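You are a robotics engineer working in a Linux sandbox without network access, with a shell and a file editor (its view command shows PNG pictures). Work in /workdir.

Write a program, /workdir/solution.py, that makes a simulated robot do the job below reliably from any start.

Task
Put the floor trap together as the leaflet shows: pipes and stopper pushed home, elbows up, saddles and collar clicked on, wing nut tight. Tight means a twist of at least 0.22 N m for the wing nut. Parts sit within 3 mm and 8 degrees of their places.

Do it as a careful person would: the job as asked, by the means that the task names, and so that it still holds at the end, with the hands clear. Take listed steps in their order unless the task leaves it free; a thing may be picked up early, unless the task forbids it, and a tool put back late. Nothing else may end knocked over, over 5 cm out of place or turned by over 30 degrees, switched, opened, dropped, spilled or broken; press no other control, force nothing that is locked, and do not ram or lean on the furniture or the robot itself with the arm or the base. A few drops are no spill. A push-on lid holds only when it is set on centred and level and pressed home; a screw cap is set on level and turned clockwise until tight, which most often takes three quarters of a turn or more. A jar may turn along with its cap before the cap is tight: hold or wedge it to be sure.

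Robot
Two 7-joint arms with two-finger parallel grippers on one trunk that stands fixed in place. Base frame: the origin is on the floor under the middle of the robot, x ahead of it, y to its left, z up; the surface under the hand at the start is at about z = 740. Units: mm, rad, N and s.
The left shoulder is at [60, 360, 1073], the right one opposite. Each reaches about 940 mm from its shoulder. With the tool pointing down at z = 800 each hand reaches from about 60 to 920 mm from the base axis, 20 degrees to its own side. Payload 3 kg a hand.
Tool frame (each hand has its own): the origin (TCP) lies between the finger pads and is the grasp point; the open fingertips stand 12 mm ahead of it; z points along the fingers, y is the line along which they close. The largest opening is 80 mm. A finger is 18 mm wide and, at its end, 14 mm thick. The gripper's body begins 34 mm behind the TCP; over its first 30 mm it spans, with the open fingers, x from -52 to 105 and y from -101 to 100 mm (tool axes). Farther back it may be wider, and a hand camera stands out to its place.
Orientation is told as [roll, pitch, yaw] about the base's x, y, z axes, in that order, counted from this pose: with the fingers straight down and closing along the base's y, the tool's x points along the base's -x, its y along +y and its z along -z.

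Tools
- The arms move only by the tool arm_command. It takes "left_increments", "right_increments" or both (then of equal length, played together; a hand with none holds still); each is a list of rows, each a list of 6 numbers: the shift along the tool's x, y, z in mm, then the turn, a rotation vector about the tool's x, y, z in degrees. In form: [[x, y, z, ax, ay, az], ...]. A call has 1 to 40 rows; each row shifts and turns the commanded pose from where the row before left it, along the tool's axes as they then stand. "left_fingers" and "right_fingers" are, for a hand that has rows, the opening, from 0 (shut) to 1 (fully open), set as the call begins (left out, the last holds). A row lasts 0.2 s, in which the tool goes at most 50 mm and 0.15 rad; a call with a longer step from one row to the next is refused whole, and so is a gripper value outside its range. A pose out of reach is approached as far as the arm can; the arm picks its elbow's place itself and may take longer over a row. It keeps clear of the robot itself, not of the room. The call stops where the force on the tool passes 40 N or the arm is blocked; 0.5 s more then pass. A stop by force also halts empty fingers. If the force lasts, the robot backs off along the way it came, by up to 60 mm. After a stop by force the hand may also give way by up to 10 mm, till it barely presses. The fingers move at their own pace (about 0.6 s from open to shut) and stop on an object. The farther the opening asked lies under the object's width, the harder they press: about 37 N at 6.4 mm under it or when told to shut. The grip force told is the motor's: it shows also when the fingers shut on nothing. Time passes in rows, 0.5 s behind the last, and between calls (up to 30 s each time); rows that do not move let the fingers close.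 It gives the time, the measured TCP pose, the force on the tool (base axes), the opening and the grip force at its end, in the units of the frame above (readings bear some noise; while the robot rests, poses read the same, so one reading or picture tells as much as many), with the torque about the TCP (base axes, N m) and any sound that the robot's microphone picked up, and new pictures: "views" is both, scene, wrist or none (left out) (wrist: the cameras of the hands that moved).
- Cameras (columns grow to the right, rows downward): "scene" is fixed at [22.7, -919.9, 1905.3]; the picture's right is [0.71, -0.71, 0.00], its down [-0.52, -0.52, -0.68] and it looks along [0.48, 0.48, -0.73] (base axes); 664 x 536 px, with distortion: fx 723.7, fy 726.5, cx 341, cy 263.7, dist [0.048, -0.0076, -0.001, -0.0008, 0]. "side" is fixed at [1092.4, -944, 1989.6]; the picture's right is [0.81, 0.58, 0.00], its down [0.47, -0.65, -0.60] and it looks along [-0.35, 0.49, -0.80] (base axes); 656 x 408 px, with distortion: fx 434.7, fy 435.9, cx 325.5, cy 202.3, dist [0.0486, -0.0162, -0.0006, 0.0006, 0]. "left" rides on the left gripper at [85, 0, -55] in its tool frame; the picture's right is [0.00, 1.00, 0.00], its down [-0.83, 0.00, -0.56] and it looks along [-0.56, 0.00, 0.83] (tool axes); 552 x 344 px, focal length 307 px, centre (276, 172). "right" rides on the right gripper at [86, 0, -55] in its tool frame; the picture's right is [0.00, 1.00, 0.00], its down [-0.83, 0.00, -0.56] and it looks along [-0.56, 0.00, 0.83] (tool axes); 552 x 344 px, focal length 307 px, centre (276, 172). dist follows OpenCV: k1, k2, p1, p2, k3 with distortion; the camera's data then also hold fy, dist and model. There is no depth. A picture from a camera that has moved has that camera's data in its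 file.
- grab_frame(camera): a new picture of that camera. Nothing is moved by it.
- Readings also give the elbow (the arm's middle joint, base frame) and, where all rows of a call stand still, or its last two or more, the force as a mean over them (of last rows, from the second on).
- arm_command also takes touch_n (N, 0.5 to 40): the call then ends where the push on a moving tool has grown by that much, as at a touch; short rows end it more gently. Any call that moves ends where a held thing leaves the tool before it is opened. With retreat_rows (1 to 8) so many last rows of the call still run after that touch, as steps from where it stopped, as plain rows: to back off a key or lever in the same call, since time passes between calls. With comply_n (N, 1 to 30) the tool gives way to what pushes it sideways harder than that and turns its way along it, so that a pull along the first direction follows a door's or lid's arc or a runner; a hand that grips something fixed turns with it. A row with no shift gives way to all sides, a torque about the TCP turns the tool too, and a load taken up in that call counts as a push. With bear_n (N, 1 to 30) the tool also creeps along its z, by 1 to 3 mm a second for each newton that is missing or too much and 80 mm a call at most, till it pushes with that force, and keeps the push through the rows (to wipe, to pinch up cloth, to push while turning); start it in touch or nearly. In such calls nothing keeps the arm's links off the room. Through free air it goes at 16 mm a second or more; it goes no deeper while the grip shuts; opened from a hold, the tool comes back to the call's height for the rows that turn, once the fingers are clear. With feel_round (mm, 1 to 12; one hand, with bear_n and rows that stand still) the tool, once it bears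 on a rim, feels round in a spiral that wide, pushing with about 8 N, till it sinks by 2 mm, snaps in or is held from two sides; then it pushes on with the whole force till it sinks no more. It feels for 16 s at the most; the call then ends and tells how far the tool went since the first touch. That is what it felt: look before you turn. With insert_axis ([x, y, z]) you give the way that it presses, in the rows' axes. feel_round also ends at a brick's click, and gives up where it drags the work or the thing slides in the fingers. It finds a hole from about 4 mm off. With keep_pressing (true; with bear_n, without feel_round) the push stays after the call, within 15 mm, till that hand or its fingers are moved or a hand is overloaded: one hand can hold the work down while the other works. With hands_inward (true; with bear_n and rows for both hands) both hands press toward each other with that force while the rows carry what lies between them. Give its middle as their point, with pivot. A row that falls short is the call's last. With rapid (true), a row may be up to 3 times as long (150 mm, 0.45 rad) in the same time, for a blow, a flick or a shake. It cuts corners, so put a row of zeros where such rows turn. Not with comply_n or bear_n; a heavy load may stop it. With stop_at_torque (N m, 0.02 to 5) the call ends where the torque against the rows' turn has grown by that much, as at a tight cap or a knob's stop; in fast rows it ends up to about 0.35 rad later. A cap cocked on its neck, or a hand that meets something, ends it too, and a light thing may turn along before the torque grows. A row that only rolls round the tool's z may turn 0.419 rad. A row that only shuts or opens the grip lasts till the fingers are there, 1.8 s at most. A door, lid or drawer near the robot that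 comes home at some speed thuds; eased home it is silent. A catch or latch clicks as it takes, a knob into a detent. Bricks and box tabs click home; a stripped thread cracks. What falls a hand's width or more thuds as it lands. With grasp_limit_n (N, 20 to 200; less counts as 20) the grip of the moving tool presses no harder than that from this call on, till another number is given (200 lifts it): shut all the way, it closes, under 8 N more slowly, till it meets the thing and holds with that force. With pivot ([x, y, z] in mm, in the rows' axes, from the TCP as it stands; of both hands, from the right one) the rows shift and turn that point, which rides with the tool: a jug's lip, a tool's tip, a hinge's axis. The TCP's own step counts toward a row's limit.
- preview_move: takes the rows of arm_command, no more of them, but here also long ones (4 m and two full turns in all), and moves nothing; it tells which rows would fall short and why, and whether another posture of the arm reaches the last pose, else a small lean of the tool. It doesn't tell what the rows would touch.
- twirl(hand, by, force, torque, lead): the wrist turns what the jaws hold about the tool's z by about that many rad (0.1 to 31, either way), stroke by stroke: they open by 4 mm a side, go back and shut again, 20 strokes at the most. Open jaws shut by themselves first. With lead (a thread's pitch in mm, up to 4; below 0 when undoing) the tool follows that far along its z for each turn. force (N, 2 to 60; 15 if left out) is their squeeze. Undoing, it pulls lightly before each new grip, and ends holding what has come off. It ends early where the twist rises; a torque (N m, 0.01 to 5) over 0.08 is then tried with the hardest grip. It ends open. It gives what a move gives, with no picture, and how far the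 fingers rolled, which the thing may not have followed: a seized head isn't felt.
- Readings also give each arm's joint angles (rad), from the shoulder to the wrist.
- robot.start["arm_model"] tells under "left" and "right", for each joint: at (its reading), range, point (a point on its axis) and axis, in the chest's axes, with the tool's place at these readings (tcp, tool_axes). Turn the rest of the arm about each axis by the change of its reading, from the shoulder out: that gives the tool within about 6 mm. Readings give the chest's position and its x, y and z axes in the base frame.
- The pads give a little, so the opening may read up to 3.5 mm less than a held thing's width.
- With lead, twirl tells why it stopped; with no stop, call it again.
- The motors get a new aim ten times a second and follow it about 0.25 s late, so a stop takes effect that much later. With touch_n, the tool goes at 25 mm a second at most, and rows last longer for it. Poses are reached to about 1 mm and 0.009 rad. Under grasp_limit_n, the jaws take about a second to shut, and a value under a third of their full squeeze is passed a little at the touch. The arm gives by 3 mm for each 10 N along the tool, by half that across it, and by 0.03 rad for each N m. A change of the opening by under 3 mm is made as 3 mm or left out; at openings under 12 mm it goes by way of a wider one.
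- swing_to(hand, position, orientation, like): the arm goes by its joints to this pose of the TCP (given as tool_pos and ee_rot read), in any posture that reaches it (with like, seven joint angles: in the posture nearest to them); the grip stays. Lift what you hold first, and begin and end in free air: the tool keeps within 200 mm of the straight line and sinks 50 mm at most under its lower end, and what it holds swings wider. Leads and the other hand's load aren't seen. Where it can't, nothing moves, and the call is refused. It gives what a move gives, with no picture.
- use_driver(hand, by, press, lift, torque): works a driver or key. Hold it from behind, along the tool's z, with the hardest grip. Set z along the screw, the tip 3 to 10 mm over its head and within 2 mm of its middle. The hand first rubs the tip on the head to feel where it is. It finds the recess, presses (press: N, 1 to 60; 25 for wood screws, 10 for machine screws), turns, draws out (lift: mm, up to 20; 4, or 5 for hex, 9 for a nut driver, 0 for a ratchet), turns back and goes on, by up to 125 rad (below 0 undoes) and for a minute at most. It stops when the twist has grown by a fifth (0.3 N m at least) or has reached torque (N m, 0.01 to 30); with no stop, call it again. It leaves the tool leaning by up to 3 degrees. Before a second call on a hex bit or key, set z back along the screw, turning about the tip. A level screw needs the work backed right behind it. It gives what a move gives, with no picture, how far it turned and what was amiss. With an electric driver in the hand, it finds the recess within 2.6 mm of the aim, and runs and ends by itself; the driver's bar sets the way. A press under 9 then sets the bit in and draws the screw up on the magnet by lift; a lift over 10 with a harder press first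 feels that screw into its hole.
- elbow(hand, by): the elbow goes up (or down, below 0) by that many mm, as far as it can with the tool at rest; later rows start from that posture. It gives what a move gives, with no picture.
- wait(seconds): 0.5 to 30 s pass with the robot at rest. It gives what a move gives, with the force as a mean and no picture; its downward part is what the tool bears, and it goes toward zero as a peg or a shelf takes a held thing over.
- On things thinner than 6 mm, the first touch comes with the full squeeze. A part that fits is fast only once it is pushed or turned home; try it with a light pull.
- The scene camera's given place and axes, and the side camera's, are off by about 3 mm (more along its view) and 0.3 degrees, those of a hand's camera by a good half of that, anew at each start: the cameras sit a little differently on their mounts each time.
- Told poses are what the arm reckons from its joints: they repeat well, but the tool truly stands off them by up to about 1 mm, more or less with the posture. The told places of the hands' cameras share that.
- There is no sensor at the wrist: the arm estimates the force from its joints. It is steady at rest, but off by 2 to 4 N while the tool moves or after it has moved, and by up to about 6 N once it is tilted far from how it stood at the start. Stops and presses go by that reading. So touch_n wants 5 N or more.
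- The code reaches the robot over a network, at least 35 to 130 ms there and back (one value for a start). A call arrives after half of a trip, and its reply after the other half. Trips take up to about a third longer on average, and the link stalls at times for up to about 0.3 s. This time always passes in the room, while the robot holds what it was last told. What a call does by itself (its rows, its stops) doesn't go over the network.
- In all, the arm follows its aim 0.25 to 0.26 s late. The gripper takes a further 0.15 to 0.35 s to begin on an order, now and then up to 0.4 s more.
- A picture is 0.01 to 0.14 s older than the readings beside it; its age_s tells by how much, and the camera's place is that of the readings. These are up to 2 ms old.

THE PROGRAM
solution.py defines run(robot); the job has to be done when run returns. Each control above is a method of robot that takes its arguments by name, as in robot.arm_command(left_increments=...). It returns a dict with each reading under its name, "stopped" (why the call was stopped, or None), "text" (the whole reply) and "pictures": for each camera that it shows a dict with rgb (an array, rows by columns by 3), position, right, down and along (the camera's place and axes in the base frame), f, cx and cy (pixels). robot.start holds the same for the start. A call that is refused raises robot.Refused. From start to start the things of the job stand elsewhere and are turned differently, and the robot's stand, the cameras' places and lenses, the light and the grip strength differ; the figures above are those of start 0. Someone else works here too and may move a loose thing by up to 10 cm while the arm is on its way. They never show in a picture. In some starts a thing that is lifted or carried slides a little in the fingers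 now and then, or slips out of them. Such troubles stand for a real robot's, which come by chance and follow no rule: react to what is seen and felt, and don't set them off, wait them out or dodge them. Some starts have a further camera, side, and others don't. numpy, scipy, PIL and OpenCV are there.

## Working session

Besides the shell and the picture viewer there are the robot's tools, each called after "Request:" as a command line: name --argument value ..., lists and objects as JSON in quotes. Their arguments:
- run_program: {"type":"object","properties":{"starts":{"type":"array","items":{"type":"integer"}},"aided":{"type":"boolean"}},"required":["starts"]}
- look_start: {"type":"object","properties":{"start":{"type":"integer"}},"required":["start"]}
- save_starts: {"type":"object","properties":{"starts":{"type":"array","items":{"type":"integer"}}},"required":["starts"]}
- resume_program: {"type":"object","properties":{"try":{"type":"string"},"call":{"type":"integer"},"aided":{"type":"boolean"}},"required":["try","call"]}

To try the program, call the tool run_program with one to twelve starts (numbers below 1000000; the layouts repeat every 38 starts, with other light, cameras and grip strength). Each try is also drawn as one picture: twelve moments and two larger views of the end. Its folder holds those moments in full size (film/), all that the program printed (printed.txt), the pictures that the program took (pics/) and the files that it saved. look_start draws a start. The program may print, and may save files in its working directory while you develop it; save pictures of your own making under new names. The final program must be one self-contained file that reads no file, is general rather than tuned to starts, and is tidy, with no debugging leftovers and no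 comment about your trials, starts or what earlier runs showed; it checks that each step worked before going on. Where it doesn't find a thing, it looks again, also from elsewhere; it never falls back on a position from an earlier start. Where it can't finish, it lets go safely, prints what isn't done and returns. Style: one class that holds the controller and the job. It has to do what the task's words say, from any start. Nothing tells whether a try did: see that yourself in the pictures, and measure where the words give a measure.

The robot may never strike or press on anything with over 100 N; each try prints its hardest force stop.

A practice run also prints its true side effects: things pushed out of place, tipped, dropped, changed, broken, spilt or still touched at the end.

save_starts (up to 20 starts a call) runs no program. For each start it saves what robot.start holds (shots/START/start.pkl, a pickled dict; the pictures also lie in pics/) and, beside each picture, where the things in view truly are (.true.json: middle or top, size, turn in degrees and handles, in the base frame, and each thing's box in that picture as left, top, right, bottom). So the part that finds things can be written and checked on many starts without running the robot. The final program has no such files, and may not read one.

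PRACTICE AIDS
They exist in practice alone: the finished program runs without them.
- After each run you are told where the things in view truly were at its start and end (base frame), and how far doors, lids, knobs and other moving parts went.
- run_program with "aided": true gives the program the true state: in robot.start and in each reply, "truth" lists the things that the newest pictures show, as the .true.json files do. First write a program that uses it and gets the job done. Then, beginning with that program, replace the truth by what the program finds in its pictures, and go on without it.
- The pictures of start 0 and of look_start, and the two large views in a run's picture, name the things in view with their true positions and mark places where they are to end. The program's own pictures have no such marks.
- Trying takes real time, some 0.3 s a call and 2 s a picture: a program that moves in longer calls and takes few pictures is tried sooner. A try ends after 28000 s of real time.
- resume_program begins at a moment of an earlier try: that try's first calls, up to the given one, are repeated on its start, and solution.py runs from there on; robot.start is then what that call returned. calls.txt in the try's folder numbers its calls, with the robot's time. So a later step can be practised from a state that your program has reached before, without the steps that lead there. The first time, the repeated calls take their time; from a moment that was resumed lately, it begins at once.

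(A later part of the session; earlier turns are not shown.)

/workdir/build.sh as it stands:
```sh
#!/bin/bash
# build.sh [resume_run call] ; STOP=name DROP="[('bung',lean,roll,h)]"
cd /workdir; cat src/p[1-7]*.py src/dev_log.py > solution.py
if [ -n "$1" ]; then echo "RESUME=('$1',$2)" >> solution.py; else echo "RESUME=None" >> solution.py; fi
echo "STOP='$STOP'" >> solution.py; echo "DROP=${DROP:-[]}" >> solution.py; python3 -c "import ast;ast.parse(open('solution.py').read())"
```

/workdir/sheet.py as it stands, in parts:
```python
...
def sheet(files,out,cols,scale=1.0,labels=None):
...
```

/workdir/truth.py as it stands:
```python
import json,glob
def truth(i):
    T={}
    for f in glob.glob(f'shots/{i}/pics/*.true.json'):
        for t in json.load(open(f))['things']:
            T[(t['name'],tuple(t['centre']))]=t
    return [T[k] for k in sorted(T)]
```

```bash
cd /workdir && cat src/dev_log.py t9.py ev.sh lab.py
```

```text
# ================= DEV =================
import pickle,time,os,io,traceback
_log=open('log.txt','w');_print=print
def print(*a,**k):_print(*a,file=_log,flush=True)
np.set_printoptions(precision=1,suppress=True,linewidth=200)
class _P(pickle.Pickler):
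    def persistent_id(self,o):
        return next((n for n,k in KINDS.items() if k is o),None) if isinstance(o,Record) else None
class _U(pickle.Unpickler):
    def persistent_load(self,n):return KINDS[n]
class _Robot:
    def __init__(s,r):s.r=r;s.start=r.start;s.Refused=r.Refused;s.n=0;s.pics=0;s.tag=''
    def __getattr__(s,name):
        def call(**k):
            try:out=getattr(s.r,name)(**k)
            except s.r.Refused as e:
                print('   #%d %s REFUSED %s'%(s.n,name,str(e)[:200]));raise
            finally:s.n+=1
            if name=='grab_frame':s.pics+=1;return out
            x=' | '.join(l for l in out['text'].split('\n') if not l.startswith(('clock','left','right_','right j','chest','pictures','stops so','stopped','hardest press')))
            h=k.get('hand') or ('left' if 'left_increments' in k else 'right' if 'right_increments' in k else s.h);s.h=h
            if out['stopped'] or x or s.tag:
                print('   #%d %s %s %s F%s T%.2f w%.1f %s %s'%(s.n,s.tag or name,h[0],np.array(out[h+'_tool_pos']),np.array(out[h+'_wrist_force']).round().astype(int),out[h+'_wrist_torque'][2],out[h+'_gripper_width'],(out['stopped'] or '').replace('stopped in ','').replace('the force on the tool ','F ').replace(' hand)',')').replace('; the commanded pose is now the measured one','')[:110],x[:200]))
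            return out
        return call
def _draw(v,models,name,others=()):
    im=cv2.resize(np.clip(v.rgb-12,0,255).astype(np.uint8)[...,::-1],None,fx=1.5,fy=1.5,interpolation=cv2.INTER_CUBIC)
    for m,col in zip(models,((0,255,0),(255,0,255),(0,255,255))):
        for p in visible_edges(v,m,others).pixels: cv2.circle(im,tuple(((p+.5)*24-8).astype(int)),10,col,-1,cv2.LINE_AA,4)
    cv2.imwrite(name+'.jpg',im[::-1,::-1],[cv2.IMWRITE_JPEG_QUALITY,85])
_fit=fit;_fits=[]
def fit(*a,**k):
    r=_fit(*a,**k);_fits.append(r);del _fits[:-4];return r
class Dev(FloorTrap):
    def say(s,*a):print('#%d t%.0f'%(s.robot.n,s.readings['clock']),*a,flush=True)
    def look(s,arm):
        s.view=super().look(arm);return s.view
    def take_stock(s):
        if RESUME:
            d=_U(open('/workdir/runs/%s/state_%d.pkl'%RESUME,'rb')).load();r=s.readings;vars(s).update(d);s.readings={**s.readings,**r};s.chains=[a.chain for a in s.arms];s.robot.n=RESUME[1];G=leaflet_steps()[-len(s.goals):]
            for g in G:g.seats,g.way=s.trap@g.seats,s.trap[:3,:3]@g.way
            s.goals=G
            for a in s.arms:a.wood=np.r_[a.wood[:3],a.wood[0]-a.wood[2]/5]
            for t in s.things:t.sought=0;t.shunned=getattr(t,"shunned",0)
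            return
        super().take_stock()
        s.say('trap',s.trap[:3,3],'%.2f'%heading(s.trap[:3,0]),'cpu %.0f'%time.process_time())
        for a in s.arms:print('  ',a.hand,'mount',a.mount.round(2).tolist(),'pads',a.pads[:3,3],'bias',a.bias[:3,3]+(a.bias[:3,:3]-np.eye(3))@s.trap[:3,3])
        print('  ',' '.join('%s%s'%(t.name[:3],'LOST' if t.lost else middle_of(t.kind,t.pose).round().astype(int)) for t in s.things))
    def search(s,kind,views,count=1,fallen=False,near=None):
        R=super().search(kind,views,count,fallen,near);n=next(n for n,k in KINDS.items() if k is kind)
        if len(views)<14 or min([r.score for r in R]+[len(R)==count])<0.55:
            s.say('search',n,len(views),' '.join('%.2f%s%s'%(r.score,middle_of(kind,r.pose).round().astype(int),r.pose[2,:3].round(1)) for r in R))
            _P(open('views_%d.pkl'%s.robot.n,'wb')).dump(([Record(**{**vars(v),'rgb':(v.rgb-12).round().clip(0,255).astype(np.uint8),'slopes':None,'likeness':{}}) for v in views],s.things,s.trap))
        return R
    def review(s):
        super().review();s.say('review lost:',[t.name for t in s.things if t.lost])
    def seek(s,t):
        super().seek(t);s.say('seek',t.name,'LOST' if t.lost else '%s tilt %.0f'%(middle_of(t.kind,t.pose).round(),off_rest(t.kind,t.pose)))
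    def advance(s,goal):
        _P(open('state_%d.pkl'%s.robot.n,'wb')).dump({k:({a:b for a,b in v.items() if a!='pictures'} if k=='readings' else v) for k,v in vars(s).items() if k not in('robot','view','ground')})
        if STOP and goal.name==STOP:raise SystemError
        return super().advance(goal)
    def take(s,thing,leg):
        G=grips_of(thing.kind);g=G.tool[leg.grip];p=thing.pose;s.n0=s.robot.n
        s.say('TAKE',thing.name,'rl'[leg.arm],middle_of(thing.kind,p).round(),'cost %.1f w%.0f lean %.0f>%.0f sw %s'%(leg.cost,G.width[leg.grip],leaning(p@g),leaning(leg.end@g),leg.swerve),'home' if leg.last else leg.end[:3,3].round())
        try:return super().take(thing,leg)
        finally:
            print('   seen',difference(shift(*p[:3,3]),thing.pose@inverse(p)@shift(*p[:3,3]))[[0,1,5]],'q%.2f'%_fits[-1].quality,'w',s.reading(s.arms[leg.arm],'gripper_width'))
            if hasattr(s,'view'):_draw(s.view,[placed(thing.kind.solids,thing.pose)],'d%04d_take_%s'%(s.robot.n,thing.name))
    def see_held(s,arm,view):
        g=arm.grip;super().see_held(arm,view);t=s.tool(arm)
        print('   held',difference(inverse(g)@g,inverse(arm.grip@shift(z=PAD))@g@shift(z=PAD)),'q',' '.join('%.2f/%d'%(f.quality,f.seen) for f in _fits[-2:]))
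        _draw(view,[placed(arm.held.kind.solids,t@inverse(arm.grip))],'d%04d_held_%s'%(s.robot.n,arm.held.name))
    def see_seat(s,arm,view,seat):
        r=super().see_seat(arm,view,seat);print('   seat',r[:3,3],'q%.2f/%d'%(_fits[-1].quality,_fits[-1].seen))
        held=placed(arm.held.kind.solids,s.tool(arm)@inverse(arm.grip));rest=placed(placed(KINDS['trap'].solids,s.trap)+s.solids(*(t for t in s.things if t.loose)),r)
        _draw(view,[held,rest],'d%04d_held_%s'%(s.robot.n,arm.held.name),held+rest);return r
    def tagged(s,tag,f,*a):
        old,s.robot.tag=s.robot.tag,tag
        try:return f(*a)
        finally:s.robot.tag=old
    def enter(s,arm,goal,end):
        r=s.tagged('enter',super().enter,arm,goal,end);print('   ahead %.1f'%s.ahead(arm,goal.way,end),r);return r
    def push(s,arm,way,end,most):
        n=s.robot.n;super().push(arm,way,end,most);print('   push',s.snapped,'calls',s.robot.n-n,'F',s.reading(arm,'wrist_force'),'ahead %.1f'%s.ahead(arm,way,end))
    def screw(s,*a):
        r=s.tagged('screw',super().screw,*a);print('   tight',r);return r
    def press(s,arm,thing,goal):
        p=pressing(s.chains,goal,thing.pose,s.map_without());s.say('PRESS',thing.name,'rl'[p.arm],'cost %.1f lean %.0f'%(p.cost,leaning(p.tool)));return super().press(arm,thing,goal)
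    def shortfall(s,arm,thing,goal,home):
        try:r=super().shortfall(arm,thing,goal,home);print('   short %.1f'%r);return r
        finally:
            f=_fits[-1];print('   verify',f.moved,'q%.2f/%d'%(f.quality,f.seen));_draw(s.view,[placed(thing.kind.solids,home),placed(thing.kind.solids,f.pose)],'d%04d_done_%s'%(s.robot.n,thing.name))
    def line_up(s,arm,goal,seat):
        todo=[d for d in DROP if d[0]==goal.name]
        if todo:
            DROP.remove(todo[0]);_,lean,roll,h=todo[0];s.say('DROP',todo[0]);t=s.aimed(arm);p=t[:3,3]+h*Z
            to=shift(*p)@turn(t[:3,1],lean)@turn(t[:3,0],roll)@shift(*-t[:3,3])@t
            s.glide(arm,shift(z=h)@t);s.move(arm,to);th=arm.held;th.pose=s.tool(arm)@inverse(arm.grip);arm.held=None;th.lost=True;s.fingers(arm,80);raise Setback('dev drop')
        return super().line_up(arm,goal,seat)
def run(robot):
    d=Dev(_Robot(robot))
    try:d.assemble()
    except SystemError:pass
    except Exception:print(traceback.format_exc());raise
    d.say('end pics',d.robot.pics,'cpu %.0f'%time.process_time())
from lab import *
from truth import truth
st=pickle.load(open('shots/0/start.pkl','rb'))
class Mock(FloorTrap):
    def take_stock(self):
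        T=truth(self.s);self.trap=true_trap(T);self.fixed=placed(KINDS['trap'].solids,self.trap);self.line=''
        self.things=[Record(name=NAMES[t['name']],kind=KINDS[NAMES[t['name']]],pose=true_poses(t)[0],judged=None,sought=0,shunned=0,lost=False,loose=t['name']!='leaflet') for t in T]
        if not any(t.name=='leaflet' for t in self.things): self.things.append(Record(name='leaflet',kind=KINDS['leaflet'],pose=shift(*(self.trap[:2,3]+[240,30]),740)@KINDS['leaflet'].rests[0],lost=False,loose=False,sought=0))
        for t in self.things:self.fixed+=placed(t.kind.holder,t.pose@inverse(t.kind.rests[0]))
        for g in self.goals:g.seats,g.way=self.trap@g.seats,self.trap[:3,:3]@g.way
        self.goals=[g for i,g in enumerate(self.goals) if sum(t.kind is g.kind for t in self.things)>sum(h.kind is g.kind for h in self.goals[:i])]
        self.line='%2d (%d,%d) n%d'%(self.s,*self.trap[:2,3],len(self.things));self.legs=0
    def take(self,thing,leg):
        g=grips_of(thing.kind).tool[leg.grip];self.legs+=1
        self.line+=' %s%s:%s%.0f(%d>%d)%s'%('' if thing.kind is self.goals[0].kind else '*',thing.name[:3],'rl'[leg.arm],leg.cost,leaning(thing.pose@g),leaning(leg.end@g),'s%d,%d,%.1f'%tuple(leg.swerve) if leg.swerve.any() else '');self.arms[leg.arm].held=thing;return True
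    def set_down(self,arm,pose):arm.held.pose=pose;arm.held=None
    def fit_in(self,arm,goal,seat):t=arm.held;t.pose=shift(z=-goal.drop)@seat;t.loose=False;arm.held=None;return True
    def haul(self,arm,leg):leg.tow.load.pose=shift(*0.92*leg.tow.haul)@leg.tow.load.pose;arm.held=None;self.line+='HAUL%s'%leg.tow.haul.round()
    def park(self,arm):pass
    def recover(self):raise SystemError
if __name__=='__main__':
  import io,contextlib
  for s in [int(a) for a in sys.argv[1:]] or range(38):
    m=Mock(Record(start=st));m.s=s;t0=time.time();o=io.StringIO()
    with contextlib.redirect_stdout(o):
        try:m.assemble()
        except SystemError:pass
    print(m.line,'legs',m.legs,'t%.0f'%(time.time()-t0),'' if 'put together' in o.getvalue() else '!!! '+o.getvalue().strip(),flush=True)
#!/bin/bash
# ev.sh run : the notable events of a run
for d in "$@"; do echo "== $d"; grep -E "Trying|While|Stopping|Not done|put together|Traceback|Error|seek|review|search|DROP|PRESS [^c]|LOST|REFUSED|passed its limit|leant|thud|crack|left the|end pics|blocked|slid|fell|tight F" runs/$d/log.txt | sed 's/F\[[^]]*\] T[-0-9.]* //; s/(the readings.*//; s/  */ /g' | cut -c1-${W:-130} | uniq -c | sed 's/^ *1 //' | head -${N:-25}; done
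import glob,pickle,time,sys
for _f in sorted(glob.glob('/workdir/src/p[1-7]*.py')): exec(compile(open(_f).read(),_f,'exec'))
from sheet import sheet
np.set_printoptions(precision=2,suppress=True,linewidth=200)
NAMES={'test bung':'bung','siphon baffle':'baffle','sealing lid':'lid','inlet branch':'branch','pipe saddle':'saddle','blanking stopper':'stopper','outlet pipe':'outlet','riser collar':'collar','wing nut':'nut','leaflet':'leaflet'}
STARTS=[0,1,10,12,17,21,24,28]
def survey(s):
    st,shots,things=pickle.load(open(f'/workdir/runs/014_start{s}/survey.pkl','rb'));V=[]
    for h,tag,tool,q,pic in shots:
        v=make_view(pic,tool,80);v.hand=h;v.tag=tag;v.q=np.array(q);v.tool=tool;V.append(v)
    return st,V,things
def true_poses(t):
    """candidate model poses for a truth record"""
    n=NAMES[t['name']];k=KINDS[n];c=np.array(t['centre']);y=t['yaw']
    def at(yaw,r,off):
        R=turn(Z,yaw)@r;o=c-R[:3,:3]@np.array(off,float);return shift(o[0],o[1],TABLE)@R
    if n=='branch': return [at(y-90,k.rests[0],(-37,0,13.5))]
    if n in('outlet','stopper'): return [at(y-90,k.rests[0],(0,0,0))]
    if n=='baffle': return [at(a,k.rests[0],(0,0,43)) for a in(0,180)]
    if n=='leaflet': return [at(y+90,k.rests[0],(0,0,148))]
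    if n=='saddle': return [at(y+a,k.rests[int(c[2]>760)],(0,0,29)) for a in(0,180,90,-90)]
    return [at(y,k.rests[0],(0,0,0))]
def true_trap(things):
    b=[t for t in things if t['name']=='siphon baffle'][0];return shift(b['centre'][0]-87,b['centre'][1]+275,752)
def draw(v,models,scale=2,others=()):
    im=cv2.resize(np.clip(v.rgb-12,0,255).astype(np.uint8)[...,::-1],None,fx=scale,fy=scale,interpolation=cv2.INTER_CUBIC)
    for m in models:
        e=visible_edges(v,m,others)
        for p,w in zip(e.pixels,e.weights): cv2.circle(im,tuple(((p+.5)*scale*16-8).astype(int)),12,(0,255,0) if w>.5 else (255,128,0),-1,cv2.LINE_AA,4)
    return im
def calibrated(s):
    st,V,things=survey(s);cal=pickle.load(open('/workdir/tmp/cal.pkl','rb'))
    for v in V:v.pose=v.told@nudge(cal[s,v.hand][0])
    return st,V,things,{h:cal[s,h][1] for h in('left','right')}
class _U(pickle.Unpickler):
    def persistent_load(self,n):return KINDS[n]
def load_views(f):
    V,things,trap=_U(open('/workdir/runs/'+f,'rb')).load()
    for v in V:
        v.rgb=v.rgb.astype(np.float32)+12;v.slopes=[cv2.Sobel(v.rgb,-1,dx,1-dx,scale=0.125) for dx in (1,0)]
    return V,things,trap
def load_state(f):
    s=FloorTrap.__new__(FloorTrap);vars(s).update(_U(open('/workdir/runs/'+f,'rb')).load());s.chains=[a.chain for a in s.arms];s.map_without();return s
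```

```bash
cd /workdir && export OMP_NUM_THREADS=1 && ./build.sh && (nohup python3 t9.py > tmp/plan38.txt 2>&1 &) ; cat t10.py | head -40; cat t30.py
```

```text
from t9 import *
def diag(m,tag,kind,poses,ground):
    g=grips_of(kind);own=np.array([own_costs(kind,p) for p in poses]);r,c=np.nonzero(np.isfinite(own));tools=poses[r]@g.tool[c]
    pts,mm=hand_points(tools,g.opening[c],g.width[c]);hr=headroom(ground,pts,mm);hb=hr[:,mm==1].min(1);hf=hr[:,mm==0].min(1)
    line='%s grips %d own %d body %d fingers %d both %d'%(tag,len(g.tool),len(r),(hb>=0).sum(),(hf>=0).sum(),((hb>=0)&(hf>=0)).sum())
    k=(hb>=0)&(hf>=0)
    for h,ch in zip('rl',m.chains):
        q,ok=postures(ch,tools);a=arm_room(ground,*arm_balls(ch,q));line+=' | %s ik %d +hand %d +arm %d'%(h,ok.sum(),(ok&k).sum(),(ok&k&(a>=0)).sum())
        if (ok&k).any() and not (ok&k&(a>=0)).any():line+=' best %.0f'%a[ok&k].max()
    print(line)
class M(Mock):
    def advance(self,goal):
        self.n=getattr(self,'n',0)+1 if getattr(self,'g',None) is goal else 0;self.g=goal
        if self.n>3:self.recover()
        return super().advance(goal)
    def recover(self):
        g=self.goals[0];th=self.loose(g.seats[0,:3,3],g.name)[0];ground=self.map_without(th)
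        print(self.line);print(g.name,(inverse(self.trap)@th.pose)[:3,3],'yaw %.0f'%heading(th.pose[:3,1]));diag(self,'  take',th.kind,th.pose[None],ground);diag(self,'  seat',th.kind,g.seats,ground);diag(self,'  entry',th.kind,shift(*-g.way*(g.depth+8))@g.seats,ground)
        im=np.clip((self.map_without()[0]-740)*2,0,255).astype(np.uint8)[50:370,65:715][::-1,::-1];ims.append(cv2.applyColorMap(im,cv2.COLORMAP_TURBO))
        raise SystemError
if __name__=='__main__':
  ims=[]
  for s in map(int,sys.argv[1:]):
    m=M(Record(start=st));m.s=s
    try:m.assemble()
    except SystemError:pass
  if ims:sheet(ims,'tmp/a.png',2,1.1,sys.argv[1:])
from t10 import *
for s,n in((7,'bung'),(30,'saddle')):
    m=Mock(Record(start=st));m.s=s;m.take_stock();th=min((t for t in m.things if t.name==n),key=lambda t:norm(t.pose[:2,3]-m.trap[:2,3]-(175,0)));col=m.loose(m.trap[:3,3],'collar')[0];ring=col.kind
    takes=m.takes(col);ground=m.map_without(col,th);print(s,'take collar',takes.min((0,2)),col.pose[:3,3])
    points,middle=apply(th.pose,th.kind.points),middle_of(th.kind,th.pose)
    spots=lattice(*[np.arange(-28,29,4.0)]*2,[0])+(*middle[:2],points[:,2].min()+3.5);spots=spots[norm((points-spots[:,None])[...,:2]).max(1)<48];print(len(spots),spots.mean(0)-m.trap[:3,3])
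    for haul in 150*turns(Z,15)[:,:3,0]:
        track=np.vstack([ring.points[::4]+share*haul for share in np.linspace(0,1,8)]);h=headroom(ground,track+spots[:,None],1).min(1)
        if h.max()>-8:
            print(haul.round(),h.max(),(h>0).sum(),taking_costs(m.chains,th.kind,shift(*.75*haul)@th.pose,ground).min())
            if (h>0).any():c=spots[h>0];diag(m,'   ',ring,shift(*c[np.argmax(c@haul)])@turns(Z,20)[:1],ground)
```

Request:
run_program --starts '[4,2,20,29,37,22]'

```text
start 4: the program ran to its end; ended at 2088 s after 1071 calls; force stops 0; side effects: none; picture: runs/024_start4/film.png
truly, at the start (base frame, mm): test bung middle [487.0, 158.0, 756.0], turned -170.0 degrees; test bung middle [708.0, 164.0, 756.0], turned 164.0 degrees; test bung middle [804.0, 16.0, 756.0], turned -131.0 degrees; siphon baffle middle [731.0, -355.0, 787.0], turned -90.0 degrees; sealing lid middle [541.0, -531.0, 752.0], turned -84.0 degrees; inlet branch middle [516.0, 275.0, 777.0], turned -176.0 degrees; pipe saddle middle [619.0, -337.0, 769.0], turned 89.0 degrees; inlet branch middle [595.0, 310.0, 777.0], turned 174.0 degrees; pipe saddle middle [731.0, -554.0, 748.0], turned 126.0 degrees; inlet branch middle [678.0, 302.0, 777.0], turned 172.0 degrees; pipe saddle middle [808.0, -114.0, 748.0], turned -16.0 degrees; blanking stopper middle [803.0, 150.0, 763.0], turned 151.0 degrees; outlet pipe middle [768.0, 295.0, 772.0], turned -180.0 degrees; riser collar middle [902.0, -425.0, 759.0], turned -158.0 degrees; wing nut middle [465.0, -316.0, 750.0], turned -114.0 degrees
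truly, at the end (base frame, mm): test bung middle [519.0, -172.0, 832.0], turned -89.0 degrees; test bung middle [693.0, -229.0, 831.0], turned -92.0 degrees; test bung middle [694.0, 69.0, 832.0], turned -90.0 degrees; siphon baffle middle [669.0, -80.0, 830.0], turned 90.0 degrees; sealing lid middle [646.0, -80.0, 892.0], turned 99.0 degrees; inlet branch middle [548.0, -150.0, 791.0], turned -54.0 degrees; pipe saddle middle [677.0, -178.0, 784.0], turned -72.0 degrees; inlet branch middle [682.0, 33.0, 791.0], turned 162.0 degrees; pipe saddle middle [562.0, -141.0, 784.0], turned 36.0 degrees; inlet branch middle [682.0, -194.0, 791.0], turned 18.0 degrees; pipe saddle middle [677.0, 18.0, 784.0], turned -109.0 degrees; blanking stopper middle [580.0, -33.0, 777.0], turned -126.0 degrees; outlet pipe middle [754.0, -80.0, 814.0], turned 90.0 degrees; riser collar middle [645.0, -80.0, 868.0], turned -168.0 degrees; wing nut middle [645.0, -80.0, 915.0], turned -91.0 degrees

start 2: the program ran to its end; ended at 1972 s after 1027 calls; force stops 1, the hardest at 45 N; side effects: none; picture: runs/024_start2/film.png
truly, at the start (base frame, mm): test bung middle [498.0, 179.0, 756.0], turned -86.0 degrees; test bung middle [630.0, 178.0, 756.0], turned -63.0 degrees; test bung middle [841.0, -43.0, 756.0], turned 61.0 degrees; siphon baffle middle [731.0, -355.0, 787.0], turned -90.0 degrees; sealing lid middle [615.0, -503.0, 752.0], turned 29.0 degrees; inlet branch middle [489.0, 326.0, 777.0], turned -178.0 degrees; pipe saddle middle [601.0, -364.0, 748.0], turned -4.0 degrees; inlet branch middle [578.0, 300.0, 777.0], turned 178.0 degrees; pipe saddle middle [817.0, -287.0, 748.0], turned 60.0 degrees; inlet branch middle [670.0,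 323.0, 777.0], turned -176.0 degrees; pipe saddle middle [829.0, -179.0, 748.0], turned 79.0 degrees; blanking stopper middle [816.0, 110.0, 763.0], turned 142.0 degrees; outlet pipe middle [768.0, 295.0, 772.0], turned -180.0 degrees; riser collar middle [861.0, -499.0, 759.0], turned 116.0 degrees; wing nut middle [486.0, -417.0, 750.0], turned 31.0 degrees
truly, at the end (base frame, mm): test bung middle [520.0, -173.0, 832.0], turned -89.0 degrees; test bung middle [694.0, 68.0, 831.0], turned -89.0 degrees; test bung middle [694.0, -228.0, 831.0], turned -89.0 degrees; sealing lid middle [645.0, -80.0, 892.0], turned 86.0 degrees; inlet branch middle [548.0, -150.0, 791.0], turned -54.0 degrees; pipe saddle middle [562.0, -141.0, 784.0], turned -144.0 degrees; inlet branch middle [682.0, -194.0, 791.0], turned 18.0 degrees; pipe saddle middle [677.0, 18.0, 784.0], turned 72.0 degrees; inlet branch middle [682.0, 33.0, 791.0], turned 162.0 degrees; pipe saddle middle [677.0, -178.0, 784.0], turned -72.0 degrees; blanking stopper middle [580.0, -33.0, 777.0], turned -126.0 degrees; outlet pipe middle [754.0, -80.0, 814.0], turned 90.0 degrees; riser collar middle [645.0, -80.0, 868.0], turned 113.0 degrees; wing nut middle [645.0, -80.0, 915.0], turned -67.0 degrees

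start 20: the program ran to its end; ended at 1649 s after 973 calls; force stops 0; side effects: none; picture: runs/024_start20/film.png
truly, at the start (base frame, mm): test bung middle [562.0, 331.0, 756.0], turned -76.0 degrees; test bung middle [735.0, 315.0, 756.0], turned 136.0 degrees; test bung middle [874.0, 172.0, 756.0], turned 171.0 degrees; siphon baffle middle [781.0, -205.0, 787.0], turned -90.0 degrees; sealing lid middle [665.0, -359.0, 752.0], turned 95.0 degrees; inlet branch middle [567.0, 457.0, 777.0], turned -178.0 degrees; pipe saddle middle [561.0, -207.0, 748.0], turned -56.0 degrees; inlet branch middle [657.0, 438.0, 777.0], turned 175.0 degrees; pipe saddle middle [862.0, 0.0, 748.0], turned 5.0 degrees; inlet branch middle [746.0, 473.0, 777.0], turned 179.0 degrees; pipe saddle middle [689.0, -213.0, 748.0], turned -44.0 degrees; blanking stopper middle [846.0, 255.0, 763.0], turned -151.0 degrees; outlet pipe middle [818.0, 444.0, 772.0], turned -180.0 degrees; riser collar middle [948.0, -307.0, 759.0], turned 94.0 degrees; wing nut middle [563.0, -388.0, 750.0], turned -48.0 degrees
truly, at the end (base frame, mm): test bung middle [569.0, -23.0, 831.0], turned 90.0 degrees; test bung middle [744.0, 219.0, 831.0], turned 90.0 degrees; test bung middle [743.0, -79.0, 831.0], turned 90.0 degrees; siphon baffle middle [719.0, 70.0, 830.0], turned -90.0 degrees; sealing lid middle [695.0, 69.0, 892.0], turned -38.0 degrees; inlet branch middle [598.0, 0.0, 791.0], turned -54.0 degrees; pipe saddle middle [727.0, 168.0, 784.0], turned 72.0 degrees; inlet branch middle [732.0, -44.0, 791.0], turned 18.0 degrees; pipe saddle middle [612.0, 9.0, 784.0], turned -144.0 degrees; inlet branch middle [732.0, 183.0, 791.0], turned 162.0 degrees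; pipe saddle middle [727.0, -28.0, 784.0], turned -72.0 degrees; blanking stopper middle [630.0, 117.0, 777.0], turned -126.0 degrees; outlet pipe middle [804.0, 70.0, 814.0], turned 90.0 degrees; riser collar middle [695.0, 70.0, 868.0], turned 173.0 degrees; wing nut middle [695.0, 70.0, 915.0], turned -100.0 degrees

start 29: the program ran to its end; ended at 1721 s after 886 calls; force stops 0; side effects: none; picture: runs/024_start29/film.png
truly, at the start (base frame, mm): test bung middle [800.0, 75.0, 756.0], turned 37.0 degrees; test bung middle [787.0, -29.0, 756.0], turned 139.0 degrees; test bung middle [904.0, 192.0, 756.0], turned 47.0 degrees; siphon baffle middle [732.0, -355.0, 787.0], turned -90.0 degrees; sealing lid middle [621.0, -544.0, 752.0], turned 139.0 degrees; inlet branch middle [522.0, 261.0, 777.0], turned -173.0 degrees; pipe saddle middle [817.0, -191.0, 748.0], turned 83.0 degrees; inlet branch middle [602.0, 268.0, 777.0], turned 178.0 degrees; pipe saddle middle [553.0, -385.0, 748.0], turned -2.0 degrees; inlet branch middle [688.0, 181.0, 777.0], turned 170.0 degrees; pipe saddle middle [826.0, -285.0, 748.0], turned 174.0 degrees; blanking stopper middle [774.0, 195.0, 763.0], turned 172.0 degrees; outlet pipe middle [768.0, 295.0, 772.0], turned -180.0 degrees; riser collar middle [890.0, -481.0, 759.0], turned 38.0 degrees; wing nut middle [479.0, -511.0, 750.0], turned 112.0 degrees
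truly, at the end (base frame, mm): test bung middle [694.0, 68.0, 832.0], turned 90.0 degrees; test bung middle [694.0, -229.0, 831.0], turned -91.0 degrees; test bung middle [518.0, -171.0, 831.0], turned -88.0 degrees; siphon baffle middle [669.0, -80.0, 830.0], turned 90.0 degrees; sealing lid middle [645.0, -80.0, 892.0], turned -163.0 degrees; inlet branch middle [548.0, -150.0, 791.0], turned -54.0 degrees; pipe saddle middle [677.0, -178.0, 784.0], turned -72.0 degrees; inlet branch middle [682.0, 34.0, 791.0], turned 162.0 degrees; pipe saddle middle [562.0, -141.0, 784.0], turned -144.0 degrees; inlet branch middle [682.0, -194.0, 791.0], turned 18.0 degrees; pipe saddle middle [677.0, 18.0, 784.0], turned 72.0 degrees; blanking stopper middle [580.0, -33.0, 777.0], turned -126.0 degrees; outlet pipe middle [754.0, -80.0, 814.0], turned 90.0 degrees; riser collar middle [645.0, -80.0, 868.0], turned 76.0 degrees; wing nut middle [645.0, -80.0, 915.0], turned -157.0 degrees

start 37: the program ran to its end; ended at 1634 s after 879 calls; force stops 0; side effects: none; picture: runs/024_start37/film.png
truly, at the start (base frame, mm): test bung middle [745.0, 259.0, 756.0], turned -159.0 degrees; test bung middle [573.0, 524.0, 756.0], turned 124.0 degrees; test bung middle [867.0, 84.0, 756.0], turned -74.0 degrees; siphon baffle middle [781.0, -255.0, 787.0], turned -90.0 degrees; sealing lid middle [630.0, -322.0, 752.0], turned -100.0 degrees; inlet branch middle [560.0, 409.0, 777.0], turned 163.0 degrees; pipe saddle middle [868.0, -107.0, 748.0], turned 93.0 degrees; inlet branch middle [645.0, 293.0, 777.0], turned 178.0 degrees; pipe saddle middle [924.0, -281.0, 748.0], turned 151.0 degrees; inlet branch middle [720.0, 413.0, 777.0], turned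 -179.0 degrees; pipe saddle middle [507.0, 38.0, 769.0], turned -13.0 degrees; blanking stopper middle [855.0, 220.0, 763.0], turned -156.0 degrees; outlet pipe middle [818.0, 394.0, 772.0], turned -180.0 degrees; riser collar middle [795.0, -458.0, 759.0], turned 88.0 degrees; wing nut middle [597.0, -532.0, 750.0], turned -41.0 degrees
truly, at the end (base frame, mm): test bung middle [744.0, 168.0, 832.0], turned -88.0 degrees; test bung middle [569.0, -71.0, 831.0], turned 90.0 degrees; test bung middle [744.0, -129.0, 831.0], turned -89.0 degrees; siphon baffle middle [719.0, 20.0, 830.0], turned -90.0 degrees; sealing lid middle [695.0, 20.0, 892.0], turned 107.0 degrees; inlet branch middle [598.0, -50.0, 791.0], turned -54.0 degrees; pipe saddle middle [612.0, -41.0, 784.0], turned -144.0 degrees; inlet branch middle [732.0, -94.0, 791.0], turned 18.0 degrees; pipe saddle middle [727.0, 118.0, 784.0], turned 72.0 degrees; inlet branch middle [732.0, 133.0, 791.0], turned 162.0 degrees; pipe saddle middle [727.0, -78.0, 784.0], turned -72.0 degrees; blanking stopper middle [630.0, 67.0, 777.0], turned -126.0 degrees; outlet pipe middle [804.0, 20.0, 814.0], turned 90.0 degrees; riser collar middle [695.0, 20.0, 868.0], turned -107.0 degrees; wing nut middle [695.0, 20.0, 915.0], turned 82.0 degrees

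start 22: the program ran to its end; ended at 1642 s after 916 calls; force stops 0; side effects: none; picture: runs/024_start22/film.png
truly, at the start (base frame, mm): test bung middle [910.0, 386.0, 756.0], turned 109.0 degrees; test bung middle [601.0, 295.0, 756.0], turned 151.0 degrees; test bung middle [718.0, 274.0, 756.0], turned -170.0 degrees; siphon baffle middle [781.0, -255.0, 787.0], turned -90.0 degrees; sealing lid middle [660.0, -395.0, 752.0], turned -90.0 degrees; inlet branch middle [564.0, 410.0, 777.0], turned 177.0 degrees; pipe saddle middle [648.0, -291.0, 748.0], turned -141.0 degrees; inlet branch middle [653.0, 410.0, 777.0], turned -179.0 degrees; pipe saddle middle [853.0, -84.0, 748.0], turned -175.0 degrees; inlet branch middle [721.0, 407.0, 777.0], turned -176.0 degrees; pipe saddle middle [520.0, -344.0, 748.0], turned 41.0 degrees; blanking stopper middle [838.0, 220.0, 763.0], turned -166.0 degrees; outlet pipe middle [818.0, 394.0, 772.0], turned -180.0 degrees; riser collar middle [856.0, -454.0, 759.0], turned -143.0 degrees; wing nut middle [587.0, -493.0, 750.0], turned -12.0 degrees
truly, at the end (base frame, mm): test bung middle [570.0, -72.0, 832.0], turned -88.0 degrees; test bung middle [743.0, 169.0, 832.0], turned 89.0 degrees; test bung middle [743.0, -129.0, 831.0], turned -89.0 degrees; sealing lid middle [695.0, 20.0, 892.0], turned -64.0 degrees; inlet branch middle [598.0, -50.0, 791.0], turned -54.0 degrees; pipe saddle middle [727.0, 118.0, 784.0], turned -108.0 degrees; inlet branch middle [732.0, 133.0, 791.0], turned 162.0 degrees; pipe saddle middle [727.0, -78.0, 784.0], turned 108.0 degrees; inlet branch middle [732.0, -94.0, 791.0], turned 18.0 degrees; pipe saddle middle [612.0, -41.0, 784.0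], turned -144.0 degrees; blanking stopper middle [630.0, 67.0, 777.0], turned -126.0 degrees; outlet pipe middle [804.0, 20.0, 814.0], turned 90.0 degrees; riser collar middle [695.0, 20.0, 868.0], turned 173.0 degrees; wing nut middle [695.0, 20.0, 915.0], turned -68.0 degrees
```

```bash
cd /workdir && ./ev.sh 024_start4 024_start2 024_start20 024_start29 024_start37 024_start22; grep -c . tmp/plan38.txt; grep '!!!' tmp/plan38.txt | cut -c1-400
```

```text
== 024_start4
 #358 arm_command l [557.6 226.1 848.7] w0.0 row 5 (left): the held thing left the tool 
Trying again: the branch slipped out of the fingers.
#403 t779 review lost: ['branch']
#416 t803 search branch 4 0.95[467 243 762][ 0. -1. -0.]
#416 t803 seek branch [467. 243. 762.] tilt 92
Trying again: the saddle is not where it was.
#543 t1066 search saddle 4 0.92[546 360 747][-1. -0. -0.]
#543 t1066 seek saddle [546. 360. 747.] tilt 1
#626 t1233 search saddle 4 0.77[ 524 -380 769][-0. 0. 1.]
#626 t1233 seek saddle [ 524. -380. 769.] tilt 1
 #705 arm_command l [615. 136.5 832.5] w0.0 row 9 (left): the held thing left the tool 
Trying again: the bung slipped out of the fingers.
#750 t1483 review lost: ['bung']
#764 t1507 search bung 4 0.88[611 154 756][-0. 0. 1.]
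#764 t1507 seek bung [611. 154. 756.] tilt 1
 #854 arm_command r [ 876.4 -356.1 976.9] w0.0 row 6 (right): the held thing left the tool heard: thud
Trying again: the collar slipped out of the fingers.
#895 t1758 review lost: ['collar']
#914 t1790 search collar 4 0.94[ 863 -391 759][-0. 0. 1.]
#914 t1790 seek collar [ 863. -391. 759.] tilt 0
The floor trap is put together.
#1071 t2088 end pics 180 cpu 206
== 024_start2
Trying again: the stopper is not where it was.
#193 t408 search stopper 4 1.01[764 157 762][0. 1. 0.]
#193 t408 seek stopper [764. 157. 762.] tilt 1
 #463 arm_command l [679.8 19.2 815.9] w27.0 row 1 (left): F passed its limit at 45 N 
#467 t880 PRESS saddle l cost 0.0 lean 0
Trying again: the saddle is not where it was.
#524 t991 search saddle 4 0.92[ 509 -346 748][ 1. -0. -0.]
#524 t991 seek saddle [ 509. -346. 748.] tilt 1
Trying again: the saddle is not where it was.
#563 t1090 search saddle 4 0.93[ 512 -335 747][-1. -0. -0.]
#563 t1090 seek saddle [ 512. -335. 747.] tilt 0
Trying again: the saddle is not where it was.
#604 t1194 search saddle 4 0.93[ 497 -339 747][-1. -0. -0.]
#604 t1194 seek saddle [ 497. -339. 747.] tilt 1
 #617 arm_command r [ 530.4 -340. 814.8] w0.0 row 10 (right): the held thing left the tool 
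Trying again: the saddle slipped out of the fingers.
#658 t1322 review lost: ['saddle']
#677 t1356 search saddle 4 0.90[ 500 -361 748][-1. 0. -0.]
#677 t1356 seek saddle [ 500. -361. 748.] tilt 1
#796 t1576 PRESS bung l cost 0.0 lean 0
The floor trap is put together.
#1027 t1972 end pics 159 cpu 214
== 024_start20
#98 t198 search branch 24 0.85[746 473 776][0.1 0. 1. ] 0.83[657 439 776][0.1 0. 1. ] 0.24[816 441 776][0.1 0. 1. ]
#98 t198 search branch 24 0.23[816 441 776][0.1 0. 1. ]
 #640 arm_command r [ 728.4 -248.9 870. ] w0.0 row 7 (right): the held thing left the tool 
Trying again: the lid slipped out of the fingers.
#682 t1238 review lost: ['lid']
#701 t1270 search lid 4 1.14[ 709 -288 753][-0. 0. 1.]
#701 t1270 seek lid [ 709. -288. 753.] tilt 0
The floor trap is put together.
#973 t1649 end pics 126 cpu 118
== 024_start29
 #109 arm_command r [ 601.4 -555.9 834.8] w0.0 row 31 (right): the held thing left the tool 
Trying again: the bung slipped out of the fingers.
#153 t344 review lost: ['bung']
#171 t379 search bung 4 0.88[ 704 -517 756][-0. 0. 1.]
#171 t379 seek bung [ 704. -517. 756.] tilt 1
 #385 arm_command r [ 819.9 -169.7 781. ] w0.0 row 2 (right): the held thing left the tool 
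Trying again: the saddle slipped out of the fingers.
#427 t851 review lost: ['saddle']
#446 t886 search saddle 4 0.89[ 816 -190 747][-1. 0. -0.]
#446 t886 seek saddle [ 816. -190. 747.] tilt 0
The floor trap is put together.
#886 t1721 end pics 141 cpu 142
== 024_start37
#228 t454 PRESS branch r cost 1.6 lean 45
Trying again: the saddle is not where it was.
#411 t765 search saddle 4 0.87[603 399 748][ 1. -0. -0.]
#411 t765 seek saddle [603. 399. 748.] tilt 1
#547 t1026 PRESS bung r cost 0.0 lean 0
 #659 arm_command r [ 783. -340.6 843.8] w0.0 row 7 (right): the held thing left the tool 
Trying again: the collar slipped out of the fingers.
#701 t1288 review lost: ['collar']
#720 t1321 search collar 4 0.96[ 813 -408 759][0. 0. 1.]
#720 t1321 seek collar [ 813. -408. 759.] tilt 0
The floor trap is put together.
#879 t1634 end pics 130 cpu 135
== 024_start22
 #166 arm_command l [587.7 141.6 817.5] w0.0 row 1 (left): the held thing left the tool 
Trying again: the outlet slipped out of the fingers.
#211 t441 review lost: ['outlet']
#224 t465 search outlet 4 1.04[599 136 779][0. 0.3 0.9]
#224 t465 seek outlet [599. 136. 779.] tilt 0
#313 t612 PRESS branch r cost 1.6 lean 45
Trying again: the saddle is not where it was.
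#447 t823 search saddle 4 0.92[ 592 -334 748][-1. -0. -0.]
#447 t823 seek saddle [ 592. -334. 748.] tilt 1
The floor trap is put together.
#916 t1642 end pics 139 cpu 137
40
 7 (694,-80) n16 baf:r1(7>10) out:l6(1>2) out:r2(12>14) sto:l7(10>10) sto:l3(19>19) bra:l6(3>3) bra:r1(3>0) bra:l4(3>0) bra:l1(3>0) sad:r12(26>64) sad:r1(10>10) sad:r12(21>69) sad:l1(10>10) sad:r13(15>75) sad:r1(10>10) bun:r2(10>10) bun:l1(0>0) legs 17 t63 !!! Stopping: no grip leads the bung to its place.
30 (695,-30) n16 baf:r1(7>10) out:l8(1>2) out:r3(19>26) sto:l8(19>19) sto:l3(19>19) bra:l6(3>3) bra:r1(3>0) bra:l2(3>0) bra:l1(3>0) sad:r17(3>3) sad:r12(26>64) sad:r1(10>10) sad:r12(21>69) sad:l1(10>10) legs 14 t15 !!! Stopping: no grip leads the saddle to its place.
```

```bash
cd /workdir && awk '/^#4[3-9][0-9]|^#5[0-9][0-9]|^#6[0-9][0-9]/{p=1} /^#7[0-9][0-9]/{p=0} p' runs/024_start2/log.txt | grep -v "enter\|   seat" | cut -c1-170 | head -70; ls runs/024_start2 | grep "d0[56]"
```

```text
#467 t880 PRESS saddle l cost 0.0 lean 0
   #479 arm_command l [680.2  15.8 825.6] F[-7  4 17] T0.09 w0.0  heard: snap
   push True calls 7 F [-7.1  4.4 17.2] ahead 11.4
#481 t899 TAKE saddle r [ 600. -364.  748.] cost 12.6 w28 lean 16>75 sw [0. 0. 0.] [ 520. -340.  740.]
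   seen [0.5 1.1 0.2] q0.60 w 27.0
   held [-6.7 -0.   6.8 -0.1 24.8  0.4] q 0.52/37 0.74/41
#502 t948 TAKE saddle r [ 520. -340.  769.] cost 0.8 w28 lean 10>10 sw [0. 0. 0.] home
   seen [0. 0. 0.] q0.20 w 40.0
Trying again: the saddle is not where it was.
#524 t991 search saddle 4 0.92[ 509 -346  748][ 1. -0. -0.]
#524 t991 seek saddle [ 509. -346.  748.] tilt 1
#524 t991 TAKE saddle r [ 509. -346.  748.] cost 12.8 w28 lean 17>75 sw [0. 0. 0.] [ 520. -340.  740.]
   seen [ 0.6  1.5 -0. ] q0.63 w 27.0
   held [-10.   -0.   10.4  -0.2  22.3   1.3] q 0.43/39 0.61/43
#541 t1047 TAKE saddle r [ 520. -340.  769.] cost 0.8 w28 lean 10>10 sw [0. 0. 0.] home
   seen [0. 0. 0.] q0.14 w 40.0
Trying again: the saddle is not where it was.
#563 t1090 search saddle 4 0.93[ 512 -335  747][-1. -0. -0.]
#563 t1090 seek saddle [ 512. -335.  747.] tilt 0
#563 t1090 TAKE saddle r [ 512. -335.  747.] cost 12.2 w28 lean 21>70 sw [0. 0. 0.] [ 520. -340.  740.]
   seen [0.2 1.5 0.1] q0.64 w 27.0
   held [-7.4  0.   6.7 -0.1 15.6  0.3] q 0.41/41 0.83/32
#582 t1151 TAKE saddle r [ 520. -340.  769.] cost 0.8 w28 lean 10>10 sw [0. 0. 0.] home
   seen [0. 0. 0.] q0.22 w 40.0
Trying again: the saddle is not where it was.
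#604 t1194 search saddle 4 0.93[ 497 -339  747][-1. -0. -0.]
#604 t1194 seek saddle [ 497. -339.  747.] tilt 1
#604 t1194 TAKE saddle r [ 497. -339.  747.] cost 12.8 w28 lean 17>75 sw [0. 0. 0.] [ 520. -340.  740.]
   seen [-0.5  1.5  0. ] q0.59 w 27.0
   held [-6.4  0.   6.6  0.  20.4 -0.2] q 0.52/37 0.83/39
   #617 arm_command r [ 530.4 -340.   814.8] F[ 0 -2  0] T0.19 w0.0 row 10 (right): the held thing left the tool 
Trying again: the saddle slipped out of the fingers.
#658 t1322 review lost: ['saddle']
#677 t1356 search saddle 4 0.90[ 500 -361  748][-1.  0. -0.]
#677 t1356 seek saddle [ 500. -361.  748.] tilt 1
#677 t1356 TAKE saddle r [ 500. -361.  748.] cost 12.8 w28 lean 17>75 sw [0. 0. 0.] [ 520. -340.  740.]
   seen [-0.1  1.6 -0.1] q0.63 w 27.0
   held [-0.5 -0.   1.   0.   1.6 -0. ] q 0.48/37 0.74/31
   #691 arm_command r [ 530.8 -339.6  799.3] F[ 0 -3  2] T0.02 w27.0 row 8 (right): F changed by as much as was asked; the commanded pose now lies on the row's line, as f
#694 t1412 TAKE saddle r [ 520. -340.  769.] cost 0.8 w28 lean 10>10 sw [0. 0. 0.] home
   seen [ 2.6  1.6 -0.4] q0.52 w 27.0
   held [ 0.3  0.4  0.9 -0.1 -0.  -0. ] q 0.57/209 0.58/209
   held [-0.5 -0.  -0.3  0.  -1.  -0.2] q 0.44/206 0.43/204
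   ahead 3.1 True
   #720 arm_command r [ 560.8 -139.8  815.2] F[-1 -1 18] T0.14 w27.0  heard: snap
   push True calls 9 F [-1.2 -0.6 18.4] ahead -0.8
d0507_take_saddle.jpg
d0533_take_saddle.jpg
d0536_held_saddle.jpg
d0546_take_saddle.jpg
d0573_take_saddle.jpg
d0577_held_saddle.jpg
d0587_take_saddle.jpg
d0613_take_saddle.jpg
d0616_held_saddle.jpg
d0686_take_saddle.jpg
d0689_held_saddle.jpg
```

```bash
cd /workdir && cat sheet.py; ls runs/024_start2 | grep "d04[89]"; python3 -c "
from sheet import sheet;import cv2,glob
fs=sorted(glob.glob('runs/024_start2/d04[89]*'))[-2:]+['runs/024_start2/d0536_held_saddle.jpg','runs/024_start2/d0577_held_saddle.jpg','runs/024_start2/d0616_held_saddle.jpg','runs/024_start2/d0689_held_saddle.jpg']
sheet([cv2.imread(f)[20:360,200:630] for f in fs],'tmp/a.png',3,1.2,[f[-22:] for f in fs])"
```

```text
import sys,cv2,numpy as np
def sheet(files,out,cols,scale=1.0,labels=None):
    ims=[cv2.imread(f) if isinstance(f,str) else f for f in files]
    ims=[cv2.resize(i,None,fx=scale,fy=scale,interpolation=cv2.INTER_AREA if scale<1 else cv2.INTER_CUBIC) for i in ims]
    h=max(i.shape[0] for i in ims);w=max(i.shape[1] for i in ims)
    rows=(len(ims)+cols-1)//cols
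    S=np.zeros((rows*h,cols*w,3),np.uint8)
    for k,i in enumerate(ims):
        if labels: cv2.putText(i,str(labels[k]),(4,16),0,0.55,(0,255,255),2)
        S[k//cols*h:k//cols*h+i.shape[0],k%cols*w:k%cols*w+i.shape[1]]=i
    cv2.imwrite(out,S)
if __name__=='__main__':
    sheet(sys.argv[4:],sys.argv[1],int(sys.argv[2]),float(sys.argv[3]),[f.split('/')[-1][:-4] for f in sys.argv[4:]])
d0493_take_saddle.jpg
d0497_held_saddle.jpg
```

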